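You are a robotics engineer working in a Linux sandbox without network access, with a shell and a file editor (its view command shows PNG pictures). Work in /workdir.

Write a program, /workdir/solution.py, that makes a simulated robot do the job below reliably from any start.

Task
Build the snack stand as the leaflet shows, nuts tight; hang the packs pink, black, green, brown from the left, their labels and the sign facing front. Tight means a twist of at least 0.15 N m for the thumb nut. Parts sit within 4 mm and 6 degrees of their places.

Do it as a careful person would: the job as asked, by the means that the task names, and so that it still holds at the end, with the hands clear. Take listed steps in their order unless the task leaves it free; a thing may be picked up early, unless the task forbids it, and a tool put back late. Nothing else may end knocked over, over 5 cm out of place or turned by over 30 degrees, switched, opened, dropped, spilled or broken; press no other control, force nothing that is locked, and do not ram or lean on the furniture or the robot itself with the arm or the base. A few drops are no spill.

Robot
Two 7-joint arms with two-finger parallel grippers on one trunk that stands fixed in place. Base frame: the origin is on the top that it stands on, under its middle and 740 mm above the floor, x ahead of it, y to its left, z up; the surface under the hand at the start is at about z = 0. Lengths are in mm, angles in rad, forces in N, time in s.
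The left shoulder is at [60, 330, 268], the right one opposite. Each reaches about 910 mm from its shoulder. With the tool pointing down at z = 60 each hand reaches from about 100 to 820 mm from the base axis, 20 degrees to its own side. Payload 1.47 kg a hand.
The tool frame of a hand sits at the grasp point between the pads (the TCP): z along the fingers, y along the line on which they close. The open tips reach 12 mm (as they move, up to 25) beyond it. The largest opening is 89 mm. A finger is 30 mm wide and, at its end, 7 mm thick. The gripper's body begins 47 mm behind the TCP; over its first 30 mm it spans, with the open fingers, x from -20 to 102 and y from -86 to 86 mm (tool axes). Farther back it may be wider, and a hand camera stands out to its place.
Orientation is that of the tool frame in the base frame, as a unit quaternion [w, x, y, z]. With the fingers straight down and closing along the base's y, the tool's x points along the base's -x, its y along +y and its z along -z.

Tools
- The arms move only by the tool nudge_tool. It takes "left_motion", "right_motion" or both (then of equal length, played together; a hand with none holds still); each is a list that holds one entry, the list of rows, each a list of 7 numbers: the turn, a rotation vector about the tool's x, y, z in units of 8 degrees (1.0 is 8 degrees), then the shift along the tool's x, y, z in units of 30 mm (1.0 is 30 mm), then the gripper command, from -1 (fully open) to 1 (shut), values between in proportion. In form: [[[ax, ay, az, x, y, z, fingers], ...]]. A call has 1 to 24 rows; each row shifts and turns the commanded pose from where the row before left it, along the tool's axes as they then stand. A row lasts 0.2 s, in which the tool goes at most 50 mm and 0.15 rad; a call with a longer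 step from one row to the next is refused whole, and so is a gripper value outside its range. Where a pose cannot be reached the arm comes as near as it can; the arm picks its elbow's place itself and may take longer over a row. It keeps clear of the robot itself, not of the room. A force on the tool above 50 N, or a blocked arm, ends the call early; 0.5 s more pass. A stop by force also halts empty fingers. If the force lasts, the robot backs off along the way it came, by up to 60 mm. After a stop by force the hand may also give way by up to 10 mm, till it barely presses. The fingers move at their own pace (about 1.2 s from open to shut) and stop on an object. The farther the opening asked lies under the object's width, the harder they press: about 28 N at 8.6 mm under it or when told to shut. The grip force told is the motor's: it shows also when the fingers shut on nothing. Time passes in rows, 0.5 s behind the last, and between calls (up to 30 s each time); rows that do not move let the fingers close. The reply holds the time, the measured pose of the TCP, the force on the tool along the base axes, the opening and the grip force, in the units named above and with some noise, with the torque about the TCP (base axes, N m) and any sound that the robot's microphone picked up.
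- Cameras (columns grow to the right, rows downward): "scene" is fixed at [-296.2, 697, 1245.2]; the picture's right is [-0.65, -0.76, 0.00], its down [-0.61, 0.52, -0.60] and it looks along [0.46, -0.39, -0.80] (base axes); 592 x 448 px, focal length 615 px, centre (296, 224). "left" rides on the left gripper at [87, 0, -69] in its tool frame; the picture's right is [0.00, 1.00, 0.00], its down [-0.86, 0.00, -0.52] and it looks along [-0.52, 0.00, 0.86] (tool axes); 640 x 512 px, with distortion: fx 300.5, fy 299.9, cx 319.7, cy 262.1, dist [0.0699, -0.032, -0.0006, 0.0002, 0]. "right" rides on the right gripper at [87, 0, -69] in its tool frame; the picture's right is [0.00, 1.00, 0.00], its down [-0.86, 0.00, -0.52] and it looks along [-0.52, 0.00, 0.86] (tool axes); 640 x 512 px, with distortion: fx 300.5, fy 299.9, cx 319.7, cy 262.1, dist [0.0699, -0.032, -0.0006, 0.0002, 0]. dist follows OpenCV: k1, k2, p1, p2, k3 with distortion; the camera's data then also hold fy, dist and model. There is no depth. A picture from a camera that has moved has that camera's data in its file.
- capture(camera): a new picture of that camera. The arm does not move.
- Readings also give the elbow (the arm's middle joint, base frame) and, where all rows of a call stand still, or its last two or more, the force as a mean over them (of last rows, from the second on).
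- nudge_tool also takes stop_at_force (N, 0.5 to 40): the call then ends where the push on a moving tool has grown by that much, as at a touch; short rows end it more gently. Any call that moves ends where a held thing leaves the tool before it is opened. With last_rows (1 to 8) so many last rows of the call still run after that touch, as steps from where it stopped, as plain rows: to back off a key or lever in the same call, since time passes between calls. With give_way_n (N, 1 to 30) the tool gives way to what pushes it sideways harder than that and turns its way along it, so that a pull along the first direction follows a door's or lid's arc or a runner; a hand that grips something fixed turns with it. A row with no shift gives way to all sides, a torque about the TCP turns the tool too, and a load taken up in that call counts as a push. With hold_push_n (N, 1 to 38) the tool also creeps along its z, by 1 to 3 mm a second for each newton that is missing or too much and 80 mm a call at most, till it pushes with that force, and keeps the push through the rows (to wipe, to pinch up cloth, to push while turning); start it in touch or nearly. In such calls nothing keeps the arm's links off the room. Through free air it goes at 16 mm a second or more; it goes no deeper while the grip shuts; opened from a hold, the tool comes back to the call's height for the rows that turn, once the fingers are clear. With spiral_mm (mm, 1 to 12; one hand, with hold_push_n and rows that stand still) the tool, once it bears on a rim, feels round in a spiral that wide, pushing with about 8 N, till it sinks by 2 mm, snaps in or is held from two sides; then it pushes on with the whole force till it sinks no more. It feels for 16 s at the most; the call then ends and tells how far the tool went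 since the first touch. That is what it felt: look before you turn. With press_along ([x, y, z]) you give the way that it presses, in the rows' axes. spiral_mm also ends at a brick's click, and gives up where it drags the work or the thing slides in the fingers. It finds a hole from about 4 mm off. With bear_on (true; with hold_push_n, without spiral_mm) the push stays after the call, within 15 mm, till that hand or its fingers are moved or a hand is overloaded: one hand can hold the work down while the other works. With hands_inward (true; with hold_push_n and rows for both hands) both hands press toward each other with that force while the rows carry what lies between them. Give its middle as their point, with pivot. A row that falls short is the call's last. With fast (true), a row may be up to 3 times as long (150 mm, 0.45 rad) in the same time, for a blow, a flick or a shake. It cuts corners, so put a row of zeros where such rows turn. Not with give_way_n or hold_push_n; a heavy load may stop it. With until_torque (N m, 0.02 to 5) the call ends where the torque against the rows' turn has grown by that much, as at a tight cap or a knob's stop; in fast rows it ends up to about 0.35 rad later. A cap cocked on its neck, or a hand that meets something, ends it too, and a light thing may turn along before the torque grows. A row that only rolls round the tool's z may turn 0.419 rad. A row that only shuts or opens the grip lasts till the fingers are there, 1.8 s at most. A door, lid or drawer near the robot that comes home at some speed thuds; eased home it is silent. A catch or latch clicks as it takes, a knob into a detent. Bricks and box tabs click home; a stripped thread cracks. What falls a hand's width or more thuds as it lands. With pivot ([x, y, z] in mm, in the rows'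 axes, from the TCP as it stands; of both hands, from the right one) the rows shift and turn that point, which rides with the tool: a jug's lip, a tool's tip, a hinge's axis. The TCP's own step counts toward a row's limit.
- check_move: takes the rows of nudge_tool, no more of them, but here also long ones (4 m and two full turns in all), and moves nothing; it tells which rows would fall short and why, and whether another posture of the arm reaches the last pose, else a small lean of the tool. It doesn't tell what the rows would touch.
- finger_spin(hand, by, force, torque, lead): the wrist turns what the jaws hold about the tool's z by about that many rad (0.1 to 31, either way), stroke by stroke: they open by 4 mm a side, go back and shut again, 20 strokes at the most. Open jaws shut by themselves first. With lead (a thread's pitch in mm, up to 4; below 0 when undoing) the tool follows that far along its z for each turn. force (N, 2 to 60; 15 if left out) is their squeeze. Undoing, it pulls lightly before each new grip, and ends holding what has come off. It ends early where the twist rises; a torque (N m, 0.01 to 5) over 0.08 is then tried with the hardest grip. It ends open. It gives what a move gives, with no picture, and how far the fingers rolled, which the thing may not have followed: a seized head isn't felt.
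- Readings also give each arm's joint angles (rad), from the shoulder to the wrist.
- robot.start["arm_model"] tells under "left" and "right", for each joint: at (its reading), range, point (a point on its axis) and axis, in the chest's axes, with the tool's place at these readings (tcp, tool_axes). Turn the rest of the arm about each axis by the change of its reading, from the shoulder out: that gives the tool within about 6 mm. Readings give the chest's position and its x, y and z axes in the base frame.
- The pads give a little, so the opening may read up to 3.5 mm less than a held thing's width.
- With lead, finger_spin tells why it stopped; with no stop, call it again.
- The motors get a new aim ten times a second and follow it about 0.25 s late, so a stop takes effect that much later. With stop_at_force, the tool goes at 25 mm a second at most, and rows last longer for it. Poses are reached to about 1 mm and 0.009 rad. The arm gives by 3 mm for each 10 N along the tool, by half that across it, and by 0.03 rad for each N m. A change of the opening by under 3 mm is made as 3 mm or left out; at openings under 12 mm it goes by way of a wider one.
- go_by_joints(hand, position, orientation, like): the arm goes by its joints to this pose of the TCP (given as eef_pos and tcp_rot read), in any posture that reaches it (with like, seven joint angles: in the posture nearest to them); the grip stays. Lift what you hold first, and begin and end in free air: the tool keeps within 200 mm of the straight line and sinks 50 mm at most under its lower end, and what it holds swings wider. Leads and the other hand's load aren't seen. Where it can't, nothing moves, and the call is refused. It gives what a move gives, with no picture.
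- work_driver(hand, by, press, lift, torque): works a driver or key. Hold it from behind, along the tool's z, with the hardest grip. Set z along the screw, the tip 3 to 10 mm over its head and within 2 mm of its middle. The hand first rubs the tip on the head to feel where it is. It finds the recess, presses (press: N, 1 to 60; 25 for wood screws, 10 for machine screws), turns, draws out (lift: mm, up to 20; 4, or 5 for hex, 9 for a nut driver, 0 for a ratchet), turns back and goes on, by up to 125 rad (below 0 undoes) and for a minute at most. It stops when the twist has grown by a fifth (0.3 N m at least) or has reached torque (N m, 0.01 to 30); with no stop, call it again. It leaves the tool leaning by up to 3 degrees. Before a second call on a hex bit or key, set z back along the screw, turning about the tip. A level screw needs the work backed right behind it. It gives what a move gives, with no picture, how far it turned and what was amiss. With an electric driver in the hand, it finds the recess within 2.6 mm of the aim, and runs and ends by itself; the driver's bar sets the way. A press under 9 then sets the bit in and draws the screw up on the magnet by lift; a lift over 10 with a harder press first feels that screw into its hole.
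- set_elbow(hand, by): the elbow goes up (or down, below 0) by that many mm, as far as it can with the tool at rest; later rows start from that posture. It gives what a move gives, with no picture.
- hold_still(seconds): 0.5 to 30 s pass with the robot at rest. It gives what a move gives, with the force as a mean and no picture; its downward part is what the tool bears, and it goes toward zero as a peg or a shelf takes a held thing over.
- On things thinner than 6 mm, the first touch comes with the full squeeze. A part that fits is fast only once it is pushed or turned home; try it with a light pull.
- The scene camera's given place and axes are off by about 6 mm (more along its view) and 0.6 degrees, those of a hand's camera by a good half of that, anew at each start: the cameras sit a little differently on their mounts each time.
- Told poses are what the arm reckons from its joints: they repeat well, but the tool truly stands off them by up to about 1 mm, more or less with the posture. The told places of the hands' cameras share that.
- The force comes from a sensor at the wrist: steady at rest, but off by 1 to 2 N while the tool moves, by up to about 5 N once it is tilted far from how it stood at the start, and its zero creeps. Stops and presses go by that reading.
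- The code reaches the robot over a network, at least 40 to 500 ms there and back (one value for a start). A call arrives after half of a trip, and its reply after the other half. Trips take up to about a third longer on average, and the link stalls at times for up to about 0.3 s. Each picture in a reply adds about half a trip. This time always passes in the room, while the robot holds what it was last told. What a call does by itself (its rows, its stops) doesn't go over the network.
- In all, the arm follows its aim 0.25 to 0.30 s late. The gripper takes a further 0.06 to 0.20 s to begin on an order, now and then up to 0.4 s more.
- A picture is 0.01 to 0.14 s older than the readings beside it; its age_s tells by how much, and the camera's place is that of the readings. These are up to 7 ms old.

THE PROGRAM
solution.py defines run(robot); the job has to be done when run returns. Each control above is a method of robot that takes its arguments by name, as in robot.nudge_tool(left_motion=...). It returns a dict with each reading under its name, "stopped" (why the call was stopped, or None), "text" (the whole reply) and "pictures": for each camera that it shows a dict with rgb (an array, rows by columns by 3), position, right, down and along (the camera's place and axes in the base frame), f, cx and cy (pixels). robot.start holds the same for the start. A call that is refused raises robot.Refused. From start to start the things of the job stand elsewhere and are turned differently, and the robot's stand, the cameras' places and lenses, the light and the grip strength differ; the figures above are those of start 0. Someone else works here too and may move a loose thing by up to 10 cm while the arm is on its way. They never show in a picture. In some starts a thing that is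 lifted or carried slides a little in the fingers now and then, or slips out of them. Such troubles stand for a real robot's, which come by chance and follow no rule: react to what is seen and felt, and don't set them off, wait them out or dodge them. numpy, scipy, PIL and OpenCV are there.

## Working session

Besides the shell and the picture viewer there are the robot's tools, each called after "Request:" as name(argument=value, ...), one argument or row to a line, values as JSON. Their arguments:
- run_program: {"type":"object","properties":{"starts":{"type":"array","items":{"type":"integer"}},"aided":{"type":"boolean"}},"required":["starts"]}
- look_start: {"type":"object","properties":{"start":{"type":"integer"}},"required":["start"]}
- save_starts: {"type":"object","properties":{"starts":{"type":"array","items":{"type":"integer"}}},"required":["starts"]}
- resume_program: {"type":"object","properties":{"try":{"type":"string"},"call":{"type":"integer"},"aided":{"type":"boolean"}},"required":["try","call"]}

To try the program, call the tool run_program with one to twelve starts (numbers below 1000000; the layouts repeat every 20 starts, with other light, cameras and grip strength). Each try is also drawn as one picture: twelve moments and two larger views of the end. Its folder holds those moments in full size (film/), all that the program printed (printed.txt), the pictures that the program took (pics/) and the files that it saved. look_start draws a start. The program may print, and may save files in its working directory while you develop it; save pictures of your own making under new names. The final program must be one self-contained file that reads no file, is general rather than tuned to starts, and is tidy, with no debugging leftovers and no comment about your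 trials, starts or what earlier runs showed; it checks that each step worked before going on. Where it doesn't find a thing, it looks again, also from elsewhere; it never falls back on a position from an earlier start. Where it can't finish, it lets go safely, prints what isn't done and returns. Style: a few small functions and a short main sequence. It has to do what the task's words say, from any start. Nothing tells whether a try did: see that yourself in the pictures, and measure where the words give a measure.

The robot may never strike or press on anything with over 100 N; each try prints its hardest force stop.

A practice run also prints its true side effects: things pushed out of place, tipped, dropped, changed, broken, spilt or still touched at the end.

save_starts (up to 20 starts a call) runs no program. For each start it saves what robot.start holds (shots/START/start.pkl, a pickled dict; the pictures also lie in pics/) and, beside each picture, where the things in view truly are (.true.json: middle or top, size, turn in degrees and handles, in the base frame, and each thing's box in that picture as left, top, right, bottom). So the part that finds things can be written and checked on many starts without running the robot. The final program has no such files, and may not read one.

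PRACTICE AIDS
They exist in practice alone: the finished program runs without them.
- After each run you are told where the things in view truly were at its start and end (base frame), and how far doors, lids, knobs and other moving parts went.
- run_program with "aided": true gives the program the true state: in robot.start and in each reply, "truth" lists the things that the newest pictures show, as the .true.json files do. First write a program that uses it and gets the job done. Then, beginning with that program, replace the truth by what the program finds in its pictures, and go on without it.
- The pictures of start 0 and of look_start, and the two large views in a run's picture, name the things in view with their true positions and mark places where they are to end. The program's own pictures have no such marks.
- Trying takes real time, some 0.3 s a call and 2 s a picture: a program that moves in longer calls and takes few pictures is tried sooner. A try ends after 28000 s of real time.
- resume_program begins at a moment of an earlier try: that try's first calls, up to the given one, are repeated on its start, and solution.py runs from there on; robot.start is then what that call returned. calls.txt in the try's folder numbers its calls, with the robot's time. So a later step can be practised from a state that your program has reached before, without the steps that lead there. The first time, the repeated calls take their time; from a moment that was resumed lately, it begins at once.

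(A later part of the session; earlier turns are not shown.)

```bash
cd /workdir; cat lg; for s in 160 162; do echo == $s; grep -n "step 15" -A75 runs/033_start$s/log.txt | cut -c1-215 | head -62; done
```

```text
#!/bin/bash
# lg run [from-pattern] [lines] : compact log view
f=$(ls -d /workdir/runs/$1* | tail -1)/log.txt
if [ -n "$2" ]; then sed -n "/$2/,\$p" $f; else cat $f; fi | head -${3:-400} | sed -E 's/\[ +/[/g; s/ +\]/]/g; s/ +/ /g; s/ M\[-?0\.[0-9]* -?0\.[0-9]* -?0\.[0-9]*\] \[/ [/; s/the force on the tool changed by as much.*/F/; s/\{.stop_at_force.: ([0-9.]+)\}/saf\1/' | cut -c1-${W:-190}
== 160
685:-- step 15 set_sign
686-  #491 l go_by t1129.6 p[317.  -66.  383.4] y-172.5 z[-0.517 -0.038] w14.4/0 F[-0.2 -2.  -0.3] M[ 0.29  0.03 -0.18] [0.6 0.3 0.2 1.3 0.4 1.9 1. ]   
687-  #492 l go_by t1130.6 p[290.3 -22.1 407.8] y-169.7 z[-0.476 -0.053] w14.4/0 F[-0.2 -1.8 -0.7] M[ 0.28  0.05 -0.16] [0.6 0.1 0.2 1.5 0.4 1.9 1. ]   
688-  #493 l go_by t1131.5 p[310.5  24.7 413.3] y-164.4 z[-0.391 -0.072] w14.4/0 F[-0.3 -1.7 -0.1] M[ 0.28 -0.02 -0.12] [ 0.5 -0.   0.2  1.6  0.3  1.9  1. ]   
689-  #494 l go_by t1132.5 p[271.5  67.5 421.6] y-163.9 z[-0.381 -0.068] w14.4/0 F[-0.6 -1.9 -0.2] M[ 0.3  -0.06 -0.12] [ 0.5 -0.2  0.1  1.7  0.3  1.9  1. ]   
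690-  #495 l go_by t1133.6 p[282.7 143.5 517.3] y-158.2 z[-0.31  -0.071] w14.4/0 F[-0.3 -1.4  0.3] M[ 0.25 -0.04 -0.08] [ 0.3 -0.2  0.1  1.4  0.3  2.2  0.9]   
691-  #496 l go_by t1134.6 p[300.4 213.  561.3] y-144.7 z[-0.176 -0.045] w14.4/0 F[-0.6 -1.1  0.2] M[ 0.2  -0.08 -0.04] [ 0.1 -0.2  0.1  1.2  0.2  2.3  1. ]   
692-  #497 l go_by t1136.6 p[160.  330.1 600.1] y-120.0 z[0.002 0.001] w14.4/0 F[ 0.  -1.   0.5] M[0.16 0.01 0.  ] [-0.  -0.6  0.   1.3  0.   2.4  1. ]   
693-  #498 r go_by t1138.8 p[ 160.  -330.5  599.3] y120.2 z[-0.001  0.005] w14.1/0 F[-1.   0.5  0. ] M[ 0.   -0.14  0.01] [ 0.4 -0.7 -0.1  1.3 -0.1  2.5  1.3]   
694-  #499 l nudge1 t1139.6 p[160.  330.  600.1] y-120.0 z[0.002 0.001] w14.4/0 F[ 0.  -0.9  0.6] M[0.15 0.01 0.  ]    
695-  #500 l go_by t1141.1 p[292.7 298.6 560.7] y-113.3 z[0.008 0.003] w14.4/0 F[-0.1 -1.2  0.4] M[ 0.2  -0.01  0.  ] [ 0.1 -0.5  0.   1.5 -0.   2.1  1.3]   
696-  #501 l go_by t1142.0 p[278.2 276.1 540.8] y-112.7 z[0.009 0.004] w14.4/0 F[ 0.  -0.8  0.5] M[0.14 0.01 0.  ] [ 0.1 -0.6  0.1  1.6  0.   2.1  1.4]   
697-  #502 l go_by t1144.1 p[386.3 182.  427.1] y-105.1 z[ 0.017 -0.002] w14.4/0 F[ 0.  -0.7  0.4] M[ 0.12  0.01 -0.01] [ 0.4 -0.4  0.1  1.8  0.   1.7  1.7]   
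698-  #503 l go_by t1145.7 p[457.1  59.5 206.2] y-94.8 z[0.03 0.  ] w14.4/0 F[ 0.  -0.3  0.7] M[0.06 0.02 0.01] [ 0.5  0.   0.1  2.1 -0.   1.   2.1]   
699-  #504 l go_by t1146.8 p[457.3  59.6 146.9] y-94.6 z[ 0.032 -0.003] w14.4/0 F[ 0.2 -0.5  0.6] M[0.1  0.05 0.01] [ 0.5  0.1  0.1  2.2 -0.   0.8  2.1]   
700-  #505 r nudge1 t1147.6 p[ 160.3 -330.1  599.3] y120.2 z[-0.001  0.003] w14.1/0 F[-0.9  0.5 -0.1] M[ 0.   -0.13  0.01]    
701-  #506 r go_by t1150.4 p[ 440.5 -130.2  146.6] y85.2 z[ 0.028 -0.004] w14.1/0 F[-1.1  0.5  0.3] M[-0.01 -0.14  0.  ] [ 0.4 -0.   0.1  2.3 -0.   0.8  2.2]   
702-  #507 picture 507l
703-    * sign check [452.3 -36.    5.1] y-4.9 z[-0.04   0.003] 0.74 [ 0.17   0.008  0.025  0.049 -0.537  0.045]
704-  #508 picture 508r
705-    * sign check [450.3 -34.9   5.1] y-5.1 z[-0.021  0.003] 0.75 [-2.003  0.902  0.077 -0.102  1.107 -0.2  ]
706-  #509 l nudge4 t1152.8 p[456.3  58.5 126.9] y-94.7 z[ 0.042 -0.002] w14.4/0 F[-0.1 -0.7  0.3] M[ 0.12 -0.01  0.01]  {'stop_at_force': 6}  
707-  #509 r nudge4 t1152.8 p[ 440.2 -128.9  126.2] y85.1 z[ 0.02  -0.004] w14.1/0 F[-1.   0.8  0.1] M[-0.06 -0.13  0.01]  {'stop_at_force': 6}  
708-  #510 l nudge9 t1155.2 p[456.8  59.  100.9] y-94.7 z[ 0.042 -0.002] w14.4/0 F[-0.4 -0.7  0.5] M[ 0.12 -0.05  0.01]  {'stop_at_force': 6}  
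709-  #510 r nudge9 t1155.2 p[ 439.8 -129.2  100.8] y85.1 z[ 0.017 -0.004] w14.1/0 F[-0.4  0.   0.3] M[ 0.07 -0.07  0.01]  {'stop_at_force': 6}  
710-  #511 l nudge1 t1156.4 p[456.7  59.1 100.9] y-94.8 z[ 0.041 -0.   ] w3.6/18 F[-0.5 -0.7  0.5] M[ 0.16  0.05 -0.06]    
711-  #511 r nudge1 t1156.4 p[ 440.1 -129.3  100.7] y85.1 z[ 0.022 -0.004] w3.6/19 F[-0.2  0.   0.4] M[ 0.08 -0.13 -0.03]    
712-  #512 l nudge8 t1158.6 p[456.5  58.9 133.3] y-94.9 z[ 0.038 -0.   ] w3.6/19 F[-0.8 -0.1  0.2] M[ 0.17  0.06 -0.04]    
713-  #512 r nudge8 t1158.6 p[ 439.4 -129.4  133.1] y84.9 z[ 0.021 -0.005] w3.6/18 F[ 0.1  0.1 -0.4] M[-0.11 -0.15 -0.09]    
714-  #513 l nudge9 t1161.0 p[456.   59.1 312. ] y-95.0 z[0.038 0.005] w3.6/19 F[-0.6  0.  -0.2] M[ 0.32  0.06 -0.05]    
715-  #513 r nudge9 t1161.0 p[ 439.2 -129.1  311.7] y84.9 z[ 0.021 -0.008] w3.6/18 F[-0.6  0.1  0.3] M[-0.17 -0.22 -0.06]    
716-  #514 l nudge1 t1161.8 p[456.7  58.3 315.8] y-95.0 z[0.038 0.005] w3.6/19 F[-0.7 -0.4  0. ] M[ 0.33  0.02 -0.04]    
717-  #514 r nudge1 t1161.8 p[ 439.8 -129.6  315.4] y84.9 z[ 0.022 -0.009] w3.6/18 F[-0.3  0.2 -0.3] M[-0.19 -0.17 -0.05]    
718-  #515 l nudge8 t1163.9 p[314.9  76.  315.5] y-98.9 z[-0.006 -0.005] w3.6/19 F[-0.9 -0.6  0.4] M[0.32 0.03 0.01]    
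719-  #515 r nudge8 t1163.9 p[ 285.2 -110.8  315.2] y81.2 z[-0.025  0.002] w3.6/18 F[-0.2  0.4 -0.7] M[-0.22 -0.15 -0.09]    
720-  #516 picture 516l
721-    * sign in hand [298.9 -18.1 219.9] y-9.0 z[ 0.013 -0.001] 0.87 [-0.363  0.127 -0.873  0.451 -0.034  0.268]
722-    * rail check [247.4  -9.4 177.2] y-8.8 z[-0.011  0.002] 0.83 [-0.763  0.845 -0.054 -0.005 -0.907 -0.065]
723-  #517 picture 517r
724-    * sign in hand [298.2 -17.9 218.6] y-9.0 z[0.016 0.008] 0.89 [ 0.204  0.376 -0.955  0.569  0.497  0.123]
725-    * rail check [246.7  -9.7 177.3] y-8.7 z[-0.013  0.002] 0.79 [-0.613 -0.395  0.041 -0.004 -0.097  0.06 ]
726-    * rims [291.952 146.612 207.171] [ 242.991 -172.084  207.171] 322.44
727-  #518 l nudge2 t1165.5 p[282.   81.3 313.2] y-98.8 z[ 0.002 -0.033] w3.6/18 F[-1.4 -0.1  0.3] M[ 0.1   0.01 -0.01]    
728-  #518 r nudge2 t1165.5 p[ 252.9 -105.3  318.3] y81.4 z[-0.012 -0.026] w3.6/18 F[ 0.3 -0.1 -0.4] M[ 0.02 -0.15 -0.17]    
729-  #519 l nudge18 t1169.7 p[282.5  81.4 295.8] y-98.6 z[ 0.001 -0.038] w3.6/18 F[-1.6  1.4  1.1] M[-0.01  0.05 -0.02]  {'stop_at_force': 3.5}  
730-  #519 r nudge18 t1169.7 p[ 253.2 -105.6  301.7] y81.4 z[-0.014 -0.03 ] w3.6/19 F[ 0.8 -1.2  2.2] M[-0.17 -0.19 -0.17]  {'stop_at_force': 3.5}  
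731-    * enter -1.94
732-  #520 l nudge1 t1170.6 p[282.4  83.8 296.5] y-98.8 z[ 0.    -0.031] w3.6/18 F[-1.3  1.8  0.1] M[ 0.14  0.05 -0.05]    
733-  #520 r nudge1 t1170.6 p[ 253.4 -103.1  301.4] y81.2 z[-0.013 -0.025] w3.6/18 F[ 0.2 -2.1  0.3] M[ 0.04 -0.2  -0.18]    
734-  #521 l nudge11 t1173.4 p[282.5  83.3 286.5] y-98.8 z[ 0.002 -0.03 ] w3.6/18 F[-1.1  0.1  0.1] M[ 0.19  0.07 -0.03]  {'stop_at_force': 3.5}  
735-  #521 r nudge11 t1173.4 p[ 253.3 -103.4  291.2] y81.4 z[-0.013 -0.025] w3.6/19 F[-0.1 -0.6  0.4] M[ 0.05 -0.25 -0.17]  {'stop_at_force': 3.5}  
736-    * enter -2.17
737-  #522 l nudge4 t1174.8 p[282.4  80.3 286.2] y-98.8 z[ 0.007 -0.002] w3.6/19 F[-1.4  0.7  0.4] M[ 0.01  0.12 -0.05]  {'stop_at_force': 8}  
738-  #522 r nudge4 t1174.8 p[ 253.  -106.5  285.8] y81.2 z[-0.011  0.004] w3.6/18 F[ 0.  -0.8 -0.8] M[ 0.04 -0.29 -0.11]  {'stop_at_force': 8}  
739-  #523 l nudge11 t1177.4 p[282.4  80.5 282. ] y-98.8 z[ 0.008 -0.003] w3.6/18 F[-0.8 -0.8  1.3] M[0.19 0.09 0.  ]  {'stop_at_force': 8} stopped in row 10 (left hand): the force on the tool changed by as much as 
740-  #523 r nudge11 t1177.4 p[ 253.4 -106.2  281.9] y81.2 z[-0.013  0.002] w3.6/19 F[-0.1  0.4  0.1] M[-0.04 -0.23 -0.09]  {'stop_at_force': 8} stopped in row 10 (left hand): the force on the tool changed by as muc
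741-    * home 1.14
742-  #524 l nudge1 t1178.6 p[282.4  80.5 281.9] y-98.3 z[ 0.008 -0.003] w19.9/0 F[ 0.  -0.9  0.4] M[0.15 0.01 0.  ]    
743-  #524 r nudge1 t1178.6 p[ 252.7 -105.5  281.9] y81.2 z[-0.013  0.002] w19.9/0 F[-0.9  0.4 -0.1] M[ 0.01 -0.13  0.  ]    
744-  #525 l nudge5 t1180.2 p[282.3  80.6 342.2] y-98.3 z[ 0.008 -0.003] w19.9/0 F[-0.1 -0.9  0.5] M[ 0.14 -0.02 -0.01]    
745-  #525 r nudge5 t1180.2 p[ 252.7 -107.   341.9] y81.2 z[-0.013  0.002] w19.9/0 F[-0.4  0.3  0.5] M[ 0.02 -0.05 -0.01]    
746-  #526 picture 526l
== 162
728:-- step 15 set_sign
729-  #534 l go_by t1205.6 p[ 350.3 -137.8  389.6] y-149.5 z[-0.436 -0.269] w13.6/0 F[-0.3 -0.4  0. ] M[ 0.05 -0.04 -0.02] [0.8 0.3 0.  1.2 0.5 1.7 1.4]   
730-  #535 l go_by t1206.6 p[ 309.9 -103.7  410.1] y-149.5 z[-0.408 -0.261] w13.6/0 F[-0.5 -0.3 -0.4] M[ 0.03 -0.05  0.01] [0.8 0.1 0.  1.4 0.5 1.7 1.4]   
731-  #536 l go_by t1207.8 p[281.1  30.8 504.6] y-146.5 z[-0.285 -0.207] w13.6/0 F[-0.7 -0.1 -0.3] M[ 0.   -0.09  0.02] [ 0.7 -0.2 -0.   1.4  0.4  1.9  1.4]   
732-  #537 l go_by t1208.8 p[313.2  75.1 536.3] y-140.8 z[-0.168 -0.132] w13.6/0 F[ 0.2 -0.2 -0.2] M[0.02 0.03 0.  ] [ 0.7 -0.1 -0.   1.3  0.2  2.1  1.4]   
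733-  #538 l go_by t1209.9 p[291.1 153.9 572.2] y-137.4 z[-0.117 -0.09 ] w13.6/0 F[-0.2 -0.4 -0.4] M[ 0.05 -0.03  0.  ] [ 0.5 -0.2  0.   1.2  0.2  2.2  1.3]   
734-  #539 l go_by t1211.3 p[159.4 329.7 600. ] y-120.1 z[ 0.005 -0.001] w13.6/0 F[-0.1 -0.6 -0.6] M[ 0.08 -0.03  0.  ] [ 0.4 -0.7 -0.1  1.3 -0.1  2.5  1.3]   
735-  #540 r go_by t1213.7 p[ 159.9 -329.9  600.2] y120.0 z[ 0.004 -0.   ] w14.0/0 F[ 0.3  0.1 -0.1] M[-0.05  0.04 -0.03] [ 0.2 -0.7 -0.   1.3 -0.   2.4  1.2]   
736-  #541 l nudge1 t1215.3 p[160.3 330.3 600.1] y-120.2 z[0.002 0.001] w13.6/0 F[-0.1 -0.1 -0.4] M[ 0.   -0.03  0.  ]    
737-  #542 l go_by t1217.0 p[300.5 242.7 582.3] y-113.0 z[0.021 0.03 ] w13.6/0 F[-0.1 -0.5 -0.4] M[ 0.07 -0.03  0.01] [ 0.5 -0.3 -0.   1.3 -0.1  2.2  1.6]   
738-  #543 l go_by t1217.9 p[285.7 214.8 563.2] y-112.4 z[0.02  0.031] w13.6/0 F[-0.2 -0.5 -0.4] M[ 0.07 -0.03  0.01] [ 0.5 -0.4  0.   1.4 -0.   2.1  1.7]   
739-  #544 l go_by t1219.3 p[355.2 108.7 453.7] y-106.2 z[0.028 0.016] w13.6/0 F[-0.3 -0.3 -0.6] M[ 0.04 -0.06  0.01] [ 0.7 -0.3  0.   1.7 -0.   1.7  1.9]   
740-  #545 l go_by t1220.8 p[496.8 -26.2 284. ] y-96.9 z[0.035 0.009] w13.6/0 F[ 0.1 -0.2 -0.1] M[0.03 0.   0.  ] [ 0.7  0.3  0.   1.5 -0.   1.3  2.2]   
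741-  #546 l go_by t1221.7 p[477.3 -94.6 266.3] y-94.5 z[0.03 0.  ] w13.6/0 F[-0.4 -0.4 -0.3] M[ 0.04 -0.04  0.02] [ 0.8  0.4  0.   1.4 -0.   1.3  2.3]   
742-  #547 l go_by t1222.9 p[477.3 -94.2 146.6] y-94.5 z[ 0.03  -0.003] w13.6/0 F[-0.3 -0.4 -0.2] M[ 0.06 -0.04  0.01] [ 0.8  0.5  0.   1.6 -0.   1.   2.3]   
743-  #548 r nudge1 t1223.7 p[ 160.4 -330.   600.4] y119.9 z[ 0.002 -0.001] w14.0/0 F[ 0.2  0.  -0.1] M[-0.04  0.02 -0.03]    
744-  #549 r go_by t1226.5 p[ 463.2 -284.2  146.4] y85.5 z[ 0.031 -0.001] w14.0/0 F[0.  0.  0.4] M[-0.04  0.   -0.03] [ 0.1 -0.1  0.   2.4  0.   0.8  1.8]   
745-  #550 picture 550l
746-    * sign check [ 472.5 -188.3    4.9] y-4.6 z[-0.038  0.003] 0.71 [-0.908  0.923  0.028  0.025 -0.345 -0.107]
747-  #551 picture 551r
748-    * sign check [ 474.5 -189.5    5. ] y-4.5 z[-0.056  0.003] 0.81 [ 2.045 -0.999 -0.05   0.084 -1.043  0.04 ]
749-  #552 l nudge5 t1228.5 p[477.2 -93.5 126.4] y-94.5 z[ 0.038 -0.   ] w13.6/0 F[ 0.  -0.6 -0.6] M[ 0.08 -0.01  0.01]  {'stop_at_force': 6}  
750-  #552 r nudge5 t1228.5 p[ 462.3 -284.   126.2] y85.6 z[ 0.054 -0.002] w14.0/0 F[0.1 0.1 0.4] M[-0.05  0.01 -0.02]  {'stop_at_force': 6}  
751-  #553 l nudge9 t1231.0 p[476.7 -93.2 101.5] y-94.5 z[ 0.038 -0.   ] w13.6/0 F[ 0.1 -0.7 -0.3] M[0.1  0.01 0.01]  {'stop_at_force': 6}  
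752-  #553 r nudge9 t1231.0 p[ 462.  -284.2  101.4] y85.7 z[ 0.054 -0.002] w14.0/0 F[0.  0.  0.1] M[-0.03  0.   -0.03]  {'stop_at_force': 6}  
753-  #554 l nudge1 t1232.4 p[476.7 -93.2 101.6] y-94.5 z[ 0.038 -0.   ] w3.5/26 F[-0.3 -0.6 -0.4] M[ 0.16 -0.06  0.  ]    
754-  #554 r nudge1 t1232.4 p[ 461.9 -284.2  101.1] y85.5 z[ 0.052 -0.003] w3.5/25 F[0.4 0.1 0.2] M[-0.11  0.07 -0.05]    
755-  #555 l nudge8 t1234.7 p[476.5 -93.6 133.7] y-94.5 z[0.04  0.001] w3.5/26 F[-0.6 -0.3 -0.5] M[ 0.   -0.09 -0.05]    
756-  #555 r nudge8 t1234.7 p[ 461.9 -284.3  133.4] y85.5 z[ 0.052 -0.003] w3.5/25 F[ 0.4  0.2 -0.1] M[-0.01  0.04 -0.06]    
757-  #556 l nudge9 t1237.1 p[476.  -93.3 311. ] y-94.5 z[0.038 0.003] w3.5/26 F[-0.5 -0.7 -0.3] M[ 0.07 -0.05 -0.04]    
758-  #556 r nudge9 t1237.1 p[ 460.8 -284.3  311.3] y85.5 z[ 0.052 -0.009] w3.5/25 F[ 0.8  0.5 -0.6] M[-0.12  0.07 -0.08]    
759-  #557 l nudge1 t1237.9 p[476.2 -93.3 317.8] y-94.5 z[0.04  0.001] w3.5/25 F[-0.3 -0.4 -0.5] M[ 0.08 -0.02 -0.03]    
760-  #557 r nudge1 t1237.9 p[ 461.4 -284.4  318.1] y85.5 z[ 0.054 -0.005] w3.5/25 F[0.6 0.5 0.1] M[-0.17  0.06 -0.08]    
761-  #558 l nudge7 t1239.9 p[351.8 -36.3 317.4] y-88.1 z[0.007 0.002] w3.5/25 F[ 0.2 -0.8 -1. ] M[ 0.19 -0.07  0.01]    
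762-  #558 r nudge7 t1239.9 p[ 358.6 -227.8  318. ] y91.9 z[0.025 0.003] w3.5/25 F[0.2 0.6 0.3] M[-0.13  0.12 -0.05]    
763-  #559 picture 559l
764-    * sign in hand [ 356.  -130.9  221.1] y1.8 z[-0.017 -0.007] 0.9 [-0.326 -0.367 -0.88  -0.49   0.406  0.101]
765-    * rail check [ 302.4 -131.9  178.5] y1.9 z[-0.005  0.001] 0.79 [-1.864  1.205  0.05  -0.007  0.193  0.03 ]
766-  #560 picture 560r
767-    * sign in hand [ 357.2 -132.4  221.5] y1.9 z[-0.017  0.007] 0.86 [-1.044 -0.121 -0.729 -0.604  0.452  0.045]
768-    * rail check [ 303.4 -133.9  178.5] y2.0 z[-0.007  0.001] 0.77 [ 0.936 -2.05   0.064 -0.008 -0.111  0.092]
769-    * rims [317.363  29.72  208.607] [ 327.944 -292.559  208.607] 322.45
770-  #561 l nudge2 t1241.6 p[319.3 -36.2 313.7] y-88.0 z[-0.006 -0.035] w3.5/25 F[ 0.  -0.7 -1.1] M[ 0.29 -0.06 -0.02]    
771-  #561 r nudge2 t1241.6 p[ 325.9 -227.5  321.1] y91.9 z[ 0.013 -0.032] w3.5/25 F[0.4 0.5 0.6] M[-0.19  0.12 -0.04]    
772-  #562 l nudge17 t1245.6 p[320.  -36.7 297. ] y-88.0 z[-0.006 -0.035] w3.5/26 F[ 0.  -1.3 -1.1] M[ 0.34 -0.08 -0.02]  {'stop_at_force': 3.5}  
773-  #562 r nudge17 t1245.6 p[ 326.7 -228.2  304.6] y91.9 z[ 0.013 -0.032] w3.5/26 F[0.4 0.8 0.4] M[-0.19  0.11 -0.02]  {'stop_at_force': 3.5}  
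774-    * enter -2.17
775-  #563 l nudge1 t1246.4 p[319.6 -34.6 298.6] y-88.0 z[-0.008 -0.034] w3.5/25 F[-0.1 -0.4 -0.9] M[ 0.25 -0.07 -0.02]    
776-  #563 r nudge1 t1246.4 p[ 326.3 -226.1  306.2] y91.9 z[ 0.013 -0.032] w3.5/25 F[0.3 0.3 0.4] M[-0.18  0.08 -0.05]    
777-  #564 l nudge11 t1249.2 p[319.7 -34.5 287.9] y-88.1 z[-0.008 -0.037] w3.5/25 F[-0.1 -0.8 -0.7] M[ 0.24 -0.11  0.  ]  {'stop_at_force': 3.5}  
778-  #564 r nudge11 t1249.2 p[ 326.2 -226.   295.5] y91.9 z[ 0.01  -0.032] w3.5/26 F[0.  0.4 0.5] M[-0.17  0.08 -0.01]  {'stop_at_force': 3.5}  
779-    * enter -2.19
780-  #565 l nudge4 t1250.6 p[319.7 -37.2 287.7] y-87.9 z[-0.005 -0.009] w3.5/25 F[ 0.3 -0.7 -1.4] M[ 0.18 -0.09  0.03]  {'stop_at_force': 8}  
781-  #565 r nudge4 t1250.6 p[ 327.2 -228.8  290.3] y92.1 z[ 0.01  -0.007] w3.5/26 F[-0.1  0.3  0.7] M[0.02 0.11 0.  ]  {'stop_at_force': 8}  
782-  #566 l nudge11 t1253.5 p[320.1 -37.7 282.2] y-88.1 z[-0.003 -0.   ] w3.5/26 F[0.2 0.9 6.2] M[ 0.58 -0.16 -0.02]  {'stop_at_force': 8}  
783-  #566 r nudge11 t1253.5 p[ 327.4 -229.4  282.5] y91.9 z[0.014 0.006] w3.5/26 F[ 0.7 -1.5  4.8] M[ 0.38  0.07 -0.03]  {'stop_at_force': 8}  
784-    * home -0.09
785-  #567 l nudge1 t1255.1 p[319.9 -37.7 282.3] y-88.1 z[-0.003 -0.   ] w19.9/0 F[-0.3 -0.3 -0.3] M[ 0.04 -0.06  0.01]    
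786-  #567 r nudge1 t1255.1 p[ 327.3 -229.5  282.4] y91.9 z[0.014 0.006] w19.9/0 F[0.2 0.2 0.3] M[-0.05  0.01 -0.03]    
787-    * re-based [-1.303 -0.076 -4.404 -0.328  0.409  0.036]
788-    * re-based [ 2.094 -0.397 -3.352  0.262 -0.631  0.084]
789-  #568 l nudge6 t1257.0 p[320.1 -37.3 338.4] y-88.1 z[-0.008 -0.006] w19.9/0 F[-0.3 -0.2 -0.3] M[ 0.02 -0.04  0.01]    
```

```bash
cd /workdir && for s in 160 161 162 166 167 168 171 177; do echo == $s; sed -n '/step 15/,$p' runs/033_start$s/log.txt | grep -E "\* (sign check|home|rail check|sign spot|rail spot|sign in hand)|PRINT|picture" | grep -v picture | cut -c1-170 | head -24; done
```

```text
== 160
    * sign check [452.3 -36.    5.1] y-4.9 z[-0.04   0.003] 0.74 [ 0.17   0.008  0.025  0.049 -0.537  0.045]
    * sign check [450.3 -34.9   5.1] y-5.1 z[-0.021  0.003] 0.75 [-2.003  0.902  0.077 -0.102  1.107 -0.2  ]
    * sign in hand [298.9 -18.1 219.9] y-9.0 z[ 0.013 -0.001] 0.87 [-0.363  0.127 -0.873  0.451 -0.034  0.268]
    * rail check [247.4  -9.4 177.2] y-8.8 z[-0.011  0.002] 0.83 [-0.763  0.845 -0.054 -0.005 -0.907 -0.065]
    * sign in hand [298.2 -17.9 218.6] y-9.0 z[0.016 0.008] 0.89 [ 0.204  0.376 -0.955  0.569  0.497  0.123]
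    * rail check [246.7  -9.7 177.3] y-8.7 z[-0.013  0.002] 0.79 [-0.613 -0.395  0.041 -0.004 -0.097  0.06 ]
    * home 1.14
    * sign check [267.5 -12.5 185.7] y-8.8 z[-0.029  0.014] 0.71 [ 0.043  0.488  0.522 -0.541 -1.78  -0.06 ]
== 161
    * sign check [432.6 -30.    5. ] y4.2 z[-0.047 -0.002] 0.79 [ 0.142  0.115  0.011 -0.059 -0.85   0.056]
    * sign check [433.1 -29.8   5. ] y4.2 z[-0.053 -0.002] 0.84 [ 0.524  0.133 -0.013 -0.026 -0.329 -0.024]
    * sign in hand [308.1 -67.1 219.4] y1.1 z[-0.003 -0.005] 0.85 [-0.163 -0.273 -0.983 -0.272  0.391  0.142]
    * rail check [252.  -68.7 177.3] y1.2 z[-0.015  0.001] 0.79 [-3.683  0.193 -0.027  0.005 -0.991 -0.007]
    * sign in hand [308.5 -67.1 219.6] y1.2 z[-0.002  0.006] 0.85 [-0.252  0.052 -0.629 -0.088  0.252  0.032]
    * rail check [252.5 -69.3 177.3] y1.4 z[-0.02   0.001] 0.79 [ 0.455 -0.619  0.004 -0.011 -0.27   0.15 ]
    * home 1.52
    * sign check [280.  -69.7 182.3] y1.3 z[-0.123 -0.002] 0.6 [ 7.791 -0.977 -2.95  -0.068 -7.056  0.11 ]
PRINT sign: the sign doesn't sit as it should
    * sign spot 0 [0. 0. 0.] y0.0 z[0. 0.] 0.0
    * sign spot 0 [0. 0. 0.] y0.0 z[0. 0.] 0.0
    * sign check [279.8 -68.8 182.3] y1.3 z[-0.119 -0.001] 0.81 [-0.153  0.916  0.016  0.     0.236 -0.045]
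    * sign check [280.6 -71.8 182.5] y1.2 z[-0.136 -0.001] 0.79 [ 0.742 -3.04   0.016 -0.029 -0.97  -0.05 ]
    * sign in hand [305.2 -68.4 220.3] y1.2 z[-0.034 -0.   ] 0.81 [-0.377 -0.29  -1.477 -0.806  0.081  0.184]
    * rail check [252.1 -67.2 177.3] y1.2 z[-0.015  0.001] 0.18 [-0.36   2.181 -0.013 -0.002  0.311 -0.196]
PRINT sign: the rail is not where it was
    * sign in hand [303.9 -67.8 219.7] y1.1 z[-0.015  0.002] 0.84 [-0.069  0.003 -1.4    0.309 -0.026  0.221]
    * rail check [258.5 -69.3 177.4] y1.1 z[-0.019  0.001] 0.02 [ 6.017 -0.135 -0.018 -0.001  0.043 -0.275]
PRINT sign: the rail is not where it was
    * sign in hand [280.7 -71.2 265.4] y1.4 z[-0.137 -0.01 ] 0.83 [-0.453 -0.135 -1.347 -0.101  0.481 -0.136]
    * sign in hand [280.1 -70.8 263.7] y1.6 z[-0.132 -0.001] 0.87 [-3.431 -0.366 -1.738 -0.684 -0.093  0.009]
    * sign spot 1 [267.  -84.9   5. ] y1.2 z[-0.035 -0.001] 0.04
    * sign spot 1 [262.7 -83.8   5. ] y1.4 z[0.021 0.001] 0.03
== 162
    * sign check [ 472.5 -188.3    4.9] y-4.6 z[-0.038  0.003] 0.71 [-0.908  0.923  0.028  0.025 -0.345 -0.107]
    * sign check [ 474.5 -189.5    5. ] y-4.5 z[-0.056  0.003] 0.81 [ 2.045 -0.999 -0.05   0.084 -1.043  0.04 ]
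    * sign in hand [ 356.  -130.9  221.1] y1.8 z[-0.017 -0.007] 0.9 [-0.326 -0.367 -0.88  -0.49   0.406  0.101]
    * rail check [ 302.4 -131.9  178.5] y1.9 z[-0.005  0.001] 0.79 [-1.864  1.205  0.05  -0.007  0.193  0.03 ]
    * sign in hand [ 357.2 -132.4  221.5] y1.9 z[-0.017  0.007] 0.86 [-1.044 -0.121 -0.729 -0.604  0.452  0.045]
    * rail check [ 303.4 -133.9  178.5] y2.0 z[-0.007  0.001] 0.77 [ 0.936 -2.05   0.064 -0.008 -0.111  0.092]
    * home -0.09
    * sign check [ 324.6 -133.6  182.9] y1.8 z[0.048 0.019] 0.73 [ 1.844 -1.941 -3.71  -1.004  2.778 -0.081]
PRINT sign: the sign doesn't sit as it should
    * sign spot 0 [0. 0. 0.] y0.0 z[0. 0.] 0.0
    * sign spot 1 [ 315.2 -155.2    5.3] y7.7 z[0.124 0.012] 0.13
    * sign check [ 322.  -136.2  182.9] y2.1 z[0.062 0.019] 0.72 [-2.647 -2.561 -0.13   0.011  0.828  0.31 ]
    * sign check [ 324.9 -132.6  182.9] y2.2 z[0.049 0.019] 0.64 [ 3.059  3.554  0.229 -0.033 -0.755  0.076]
    * sign in hand [ 356.2 -129.8  220.6] y2.0 z[-0.014 -0.029] 0.9 [ 0.56  -0.629 -2.053 -0.473  1.684 -0.023]
    * rail check [ 302.8 -132.2  178.5] y2.0 z[-0.007  0.001] 0.77 [-0.486  1.772 -0.067 -0.005  0.036  0.01 ]
    * sign in hand [ 357.2 -130.2  220.9] y2.1 z[-0.012 -0.   ] 0.86 [ 1.017 -0.201 -0.137 -0.451 -0.081 -0.068]
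    * rail check [ 304.  -133.9  178.4] y2.1 z[-0.007  0.001] 0.76 [ 1.093 -1.811 -0.02  -0.005 -0.037  0.088]
    * home -2.71
    * sign check [ 328.5 -129.6  187.5] y2.2 z[-0.093 -0.004] 0.47 [ 5.39   2.899  0.854  0.053 -5.368  0.171]
PRINT sign: the sign doesn't sit as it should
    * sign spot 1 [ 287.7 -114.6    5.5] y-4.3 z[ 0.075 -0.001] 0.09
    * sign spot 1 [ 317.8 -166.9    4.9] y2.3 z[-0.003 -0.   ] 0.11
    * sign check [ 326.1 -129.8  187.4] y2.0 z[-0.073 -0.004] 0.77 [-2.455 -0.095  0.107  0.031  1.187 -0.172]
    * sign check [ 325.3 -130.2  187.3] y2.2 z[-0.048 -0.004] 0.87 [-0.832 -0.347 -0.003  0.063  1.394  0.182]
== 166
    * sign check [421.5 -27.5   5. ] y0.1 z[-0.045  0.   ] 0.85 [ 0.482 -0.656  0.002 -0.005 -0.919 -0.112]
    * sign check [421.6 -27.9   5. ] y0.1 z[-0.047  0.   ] 0.82 [ 0.158 -0.423 -0.003  0.    -0.099  0.012]
    * sign in hand [301.8 -19.5 219.6] y6.8 z[ 0.004 -0.001] 0.87 [-0.222 -0.198 -1.077 -0.166  0.157  0.254]
    * rail check [246.5 -26.3 177.2] y7.0 z[-0.007  0.   ] 0.8 [-2.251  0.962 -0.007 -0.002 -0.804 -0.035]
    * sign in hand [301.9 -19.7 220.7] y7.0 z[ 0.003 -0.008] 0.83 [-1.359  0.148 -0.691  0.179 -0.554  0.106]
    * rail check [246.9 -26.6 177.3] y7.2 z[-0.01 -0.  ] 0.75 [ 0.293 -0.418  0.008 -0.    -0.199  0.19 ]
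    * home 1.42
    * sign check [273.7 -24.2 181.5] y7.2 z[-0.134 -0.011] 0.63 [ 6.794 -1.031 -3.564 -0.325 -7.711  0.17 ]
PRINT sign: the sign doesn't sit as it should
    * sign spot 0 [0. 0. 0.] y0.0 z[0. 0.] 0.0
    * sign spot 1 [247.9 -39.4   5.1] y7.2 z[0.07  0.008] 0.13
    * sign check [272.9 -20.2 181.5] y7.0 z[-0.124 -0.011] 0.88 [-0.306  4.031  0.019  0.044  0.569 -0.212]
    * sign check [268.9 -21.6 181.3] y7.2 z[-0.074 -0.011] 0.91 [-4.087 -0.9    0.281  0.378  2.842  0.204]
    * sign in hand [299.1 -23.2 222.5] y7.4 z[0.002 0.022] 0.77 [-1.022  0.111 -1.171  0.901 -1.201 -0.173]
    * rail check [246.  -25.  177.3] y7.7 z[-0.018 -0.001] 0.24 [-0.694  1.702  0.024  0.003 -0.456  0.449]
PRINT sign: the rail is not where it was
    * sign in hand [299.  -20.4 219.9] y7.4 z[-0.007 -0.008] 0.84 [-0.758  0.042 -1.635  0.121  0.444 -0.187]
    * rail check [249.5 -26.5 177.3] y7.0 z[-0.01 -0.  ] 0.01 [ 2.597 -0.166 -0.006 -0.001  0.021 -0.262]
PRINT sign: the rail is not where it was
    * sign in hand [269.3 -21.  264.9] y7.4 z[-0.073 -0.02 ] 0.81 [-0.568  0.076 -1.529 -0.016  0.52  -0.141]
    * sign in hand [269.  -20.3 260. ] y7.5 z[-0.069 -0.015] 0.8 [ 0.453  0.556 -1.503  1.555  0.906 -0.393]
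    * sign spot 1 [246.2 -36.6   5. ] y6.5 z[0.019 0.002] 0.02
    * sign spot 1 [253.3 -35.    5. ] y4.7 z[-0.01  -0.001] 0.03
== 167
    * sign check [431.4 -20.6   5. ] y0.4 z[-0.012 -0.   ] 0.68 [-1.417  0.417  0.008  0.007  0.903 -0.044]
    * sign check [430.2 -24.1   5. ] y0.6 z[-0.005 -0.   ] 0.78 [-1.18  -3.552  0.001  0.006  0.414  0.193]
    * sign in hand [318.  -16.9 219. ] y-3.8 z[0.004 0.003] 0.85 [-0.282 -0.067 -0.023  0.004 -0.057 -0.01 ]
    * rail check [263.9 -13.1 177.4] y-3.8 z[-0.01   0.003] 0.81 [-2.167  0.537  0.082  0.011 -0.831  0.002]
    * sign in hand [317.6 -17.9 220.1] y-3.7 z[ 0.006 -0.001] 0.84 [-2.188  0.188 -1.118  0.285 -0.148  0.068]
    * rail check [263.5 -14.5 177.4] y-3.6 z[-0.014  0.003] 0.79 [-0.312 -1.489 -0.046 -0.    -0.227  0.177]
    * home 1.12
    * sign check [285.1 -15.7 184.4] y-3.7 z[ 0.038 -0.003] 0.74 [ 1.047 -0.771 -0.88   0.012  2.188  0.015]
== 168
    * sign check [ 423.5 -117.4    5. ] y0.3 z[-0.03 -0.  ] 0.85 [-0.883 -2.066  0.039  0.005  0.108  0.17 ]
    * sign check [ 423.6 -114.7    5. ] y0.2 z[-0.04 -0.  ] 0.78 [ 0.16   2.738  0.008 -0.009 -0.561 -0.144]
    * sign in hand [ 317.1 -131.   218.8] y-2.1 z[ 0.004 -0.008] 0.8 [ 1.543 -0.193 -0.571  0.181  0.738 -0.019]
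    * rail check [ 264.3 -132.5  177.8] y-2.1 z[-0.009  0.005] 0.82 [-0.774 -0.5    0.004  0.012 -0.567  0.051]
    * sign in hand [ 317.8 -131.5  219.3] y-2.3 z[-0.003  0.017] 0.9 [-1.186  0.015 -1.161 -0.279  0.7   -0.007]
    * rail check [ 264.3 -134.   177.7] y-2.1 z[-0.01   0.005] 0.75 [ 0.054 -1.483 -0.061  0.002 -0.063 -0.05 ]
    * home 0.82
    * sign check [ 285.7 -134.4  185.9] y-2.2 z[-0.063  0.004] 0.67 [ 1.456 -0.143  0.137 -0.1   -3.634 -0.023]
== 171
    * sign check [411.4 -83.    5. ] y0.7 z[-0.024 -0.   ] 0.83 [-1.687 -7.263  0.072 -0.002  0.257 -0.174]
    * sign check [412.2 -79.7   5.1] y0.8 z[-0.038 -0.   ] 0.8 [ 0.824  3.351  0.01  -0.008 -0.779  0.1  ]
    * sign in hand [297.6 -68.6 218.6] y-1.1 z[ 0.    -0.027] 0.92 [ 1.104 -0.257 -1.236 -0.389  1.457 -0.159]
    * rail check [242.6 -69.3 177.6] y-1.4 z[-0.003 -0.001] 0.83 [-1.047  1.413 -0.098 -0.005 -0.586 -0.057]
    * sign in hand [297.4 -69.3 220.6] y-0.9 z[0.001 0.001] 0.9 [-0.313 -0.055 -1.007 -0.426  0.114 -0.336]
    * rail check [242.3 -70.7 177.7] y-1.1 z[-0.005 -0.001] 0.82 [-0.282 -1.398  0.115 -0.018 -0.143  0.275]
    * home 1.33
    * sign check [271.3 -71.3 184.5] y-1.3 z[-0.042  0.001] 0.8 [ 8.375 -0.68  -0.992  0.026 -2.401  0.064]
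PRINT sign: the sign doesn't sit as it should
    * sign spot 0 [0. 0. 0.] y0.0 z[0. 0.] 0.0
    * sign spot 0 [0. 0. 0.] y0.0 z[0. 0.] 0.0
    * sign check [270.  -74.7 184.5] y-1.5 z[-0.031  0.001] 0.82 [-1.207 -3.413  0.066 -0.02   0.647 -0.121]
    * sign check [269.7 -73.2 184.6] y-1.0 z[-0.029  0.   ] 0.8 [-0.372  1.497  0.035  0.014  0.064  0.494]
    * sign in hand [294.6 -66.1 217.8] y-1.0 z[-0.006 -0.034] 0.92 [ 2.823 -0.167 -0.913  0.004  1.919 -0.08 ]
    * rail check [242.5 -69.1 177.7] y-1.3 z[-0.005 -0.001] 0.84 [ 0.147  1.64   0.03   0.004  0.007 -0.26 ]
    * sign in hand [294.9 -66.2 223.1] y-0.8 z[-0.009 -0.023] 0.9 [-1.832  0.355 -1.089  0.281 -1.301  0.232]
    * rail check [242.6 -70.3 177.8] y-1.0 z[-0.006 -0.   ] 0.8 [ 0.131 -1.181  0.065 -0.007 -0.037  0.294]
    * home 0.66
    * sign check [270.7 -70.4 184.8] y-1.1 z[-0.036 -0.   ] 0.68 [ 7.811  0.357 -1.009  0.07  -2.05   0.271]
PRINT sign: the sign doesn't sit as it should
    * sign spot 0 [0. 0. 0.] y0.0 z[0. 0.] 0.0
    * sign spot 0 [0. 0. 0.] y0.0 z[0. 0.] 0.0
    * sign check [270.7 -71.9 184.8] y-1.4 z[-0.033 -0.   ] 0.81 [ 0.005 -1.536  0.026 -0.015  0.174 -0.321]
    * sign check [270.  -70.1 184.8] y-1.0 z[-0.028 -0.   ] 0.8 [-0.733  1.77   0.039  0.005  0.258  0.346]
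== 177
    * sign check [489.7 -58.6   5. ] y-1.2 z[-0.041  0.001] 0.76 [ 0.203  1.749  0.007  0.004 -0.156 -0.026]
    * sign check [490.2 -58.9   5.1] y-1.2 z[-0.049  0.001] 0.86 [ 0.519 -0.302 -0.012  0.007 -0.476 -0.042]
    * sign in hand [349.3 -81.6 222.4] y-3.8 z[-0.009  0.002] 0.88 [-0.644 -0.272 -1.253 -0.405  0.155 -0.085]
    * rail check [294.4 -77.9 178.1] y-3.9 z[-0.01   0.004] 0.83 [-1.87   0.038 -0.066 -0.007 -0.456 -0.074]
    * sign in hand [349.7 -81.1 220.9] y-3.8 z[-0.008  0.013] 0.84 [-2.024  0.077 -1.854 -0.117  0.529 -0.135]
    * rail check [295.1 -77.9 178. ] y-3.8 z[-0.013  0.005] 0.76 [ 0.641 -0.019 -0.1    0.004 -0.149  0.105]
    * home 0.6
    * sign check [315.7 -80.3 187.1] y-3.9 z[-0.026  0.002] 0.77 [ 0.905 -0.471  0.947 -0.009 -1.478 -0.048]
```

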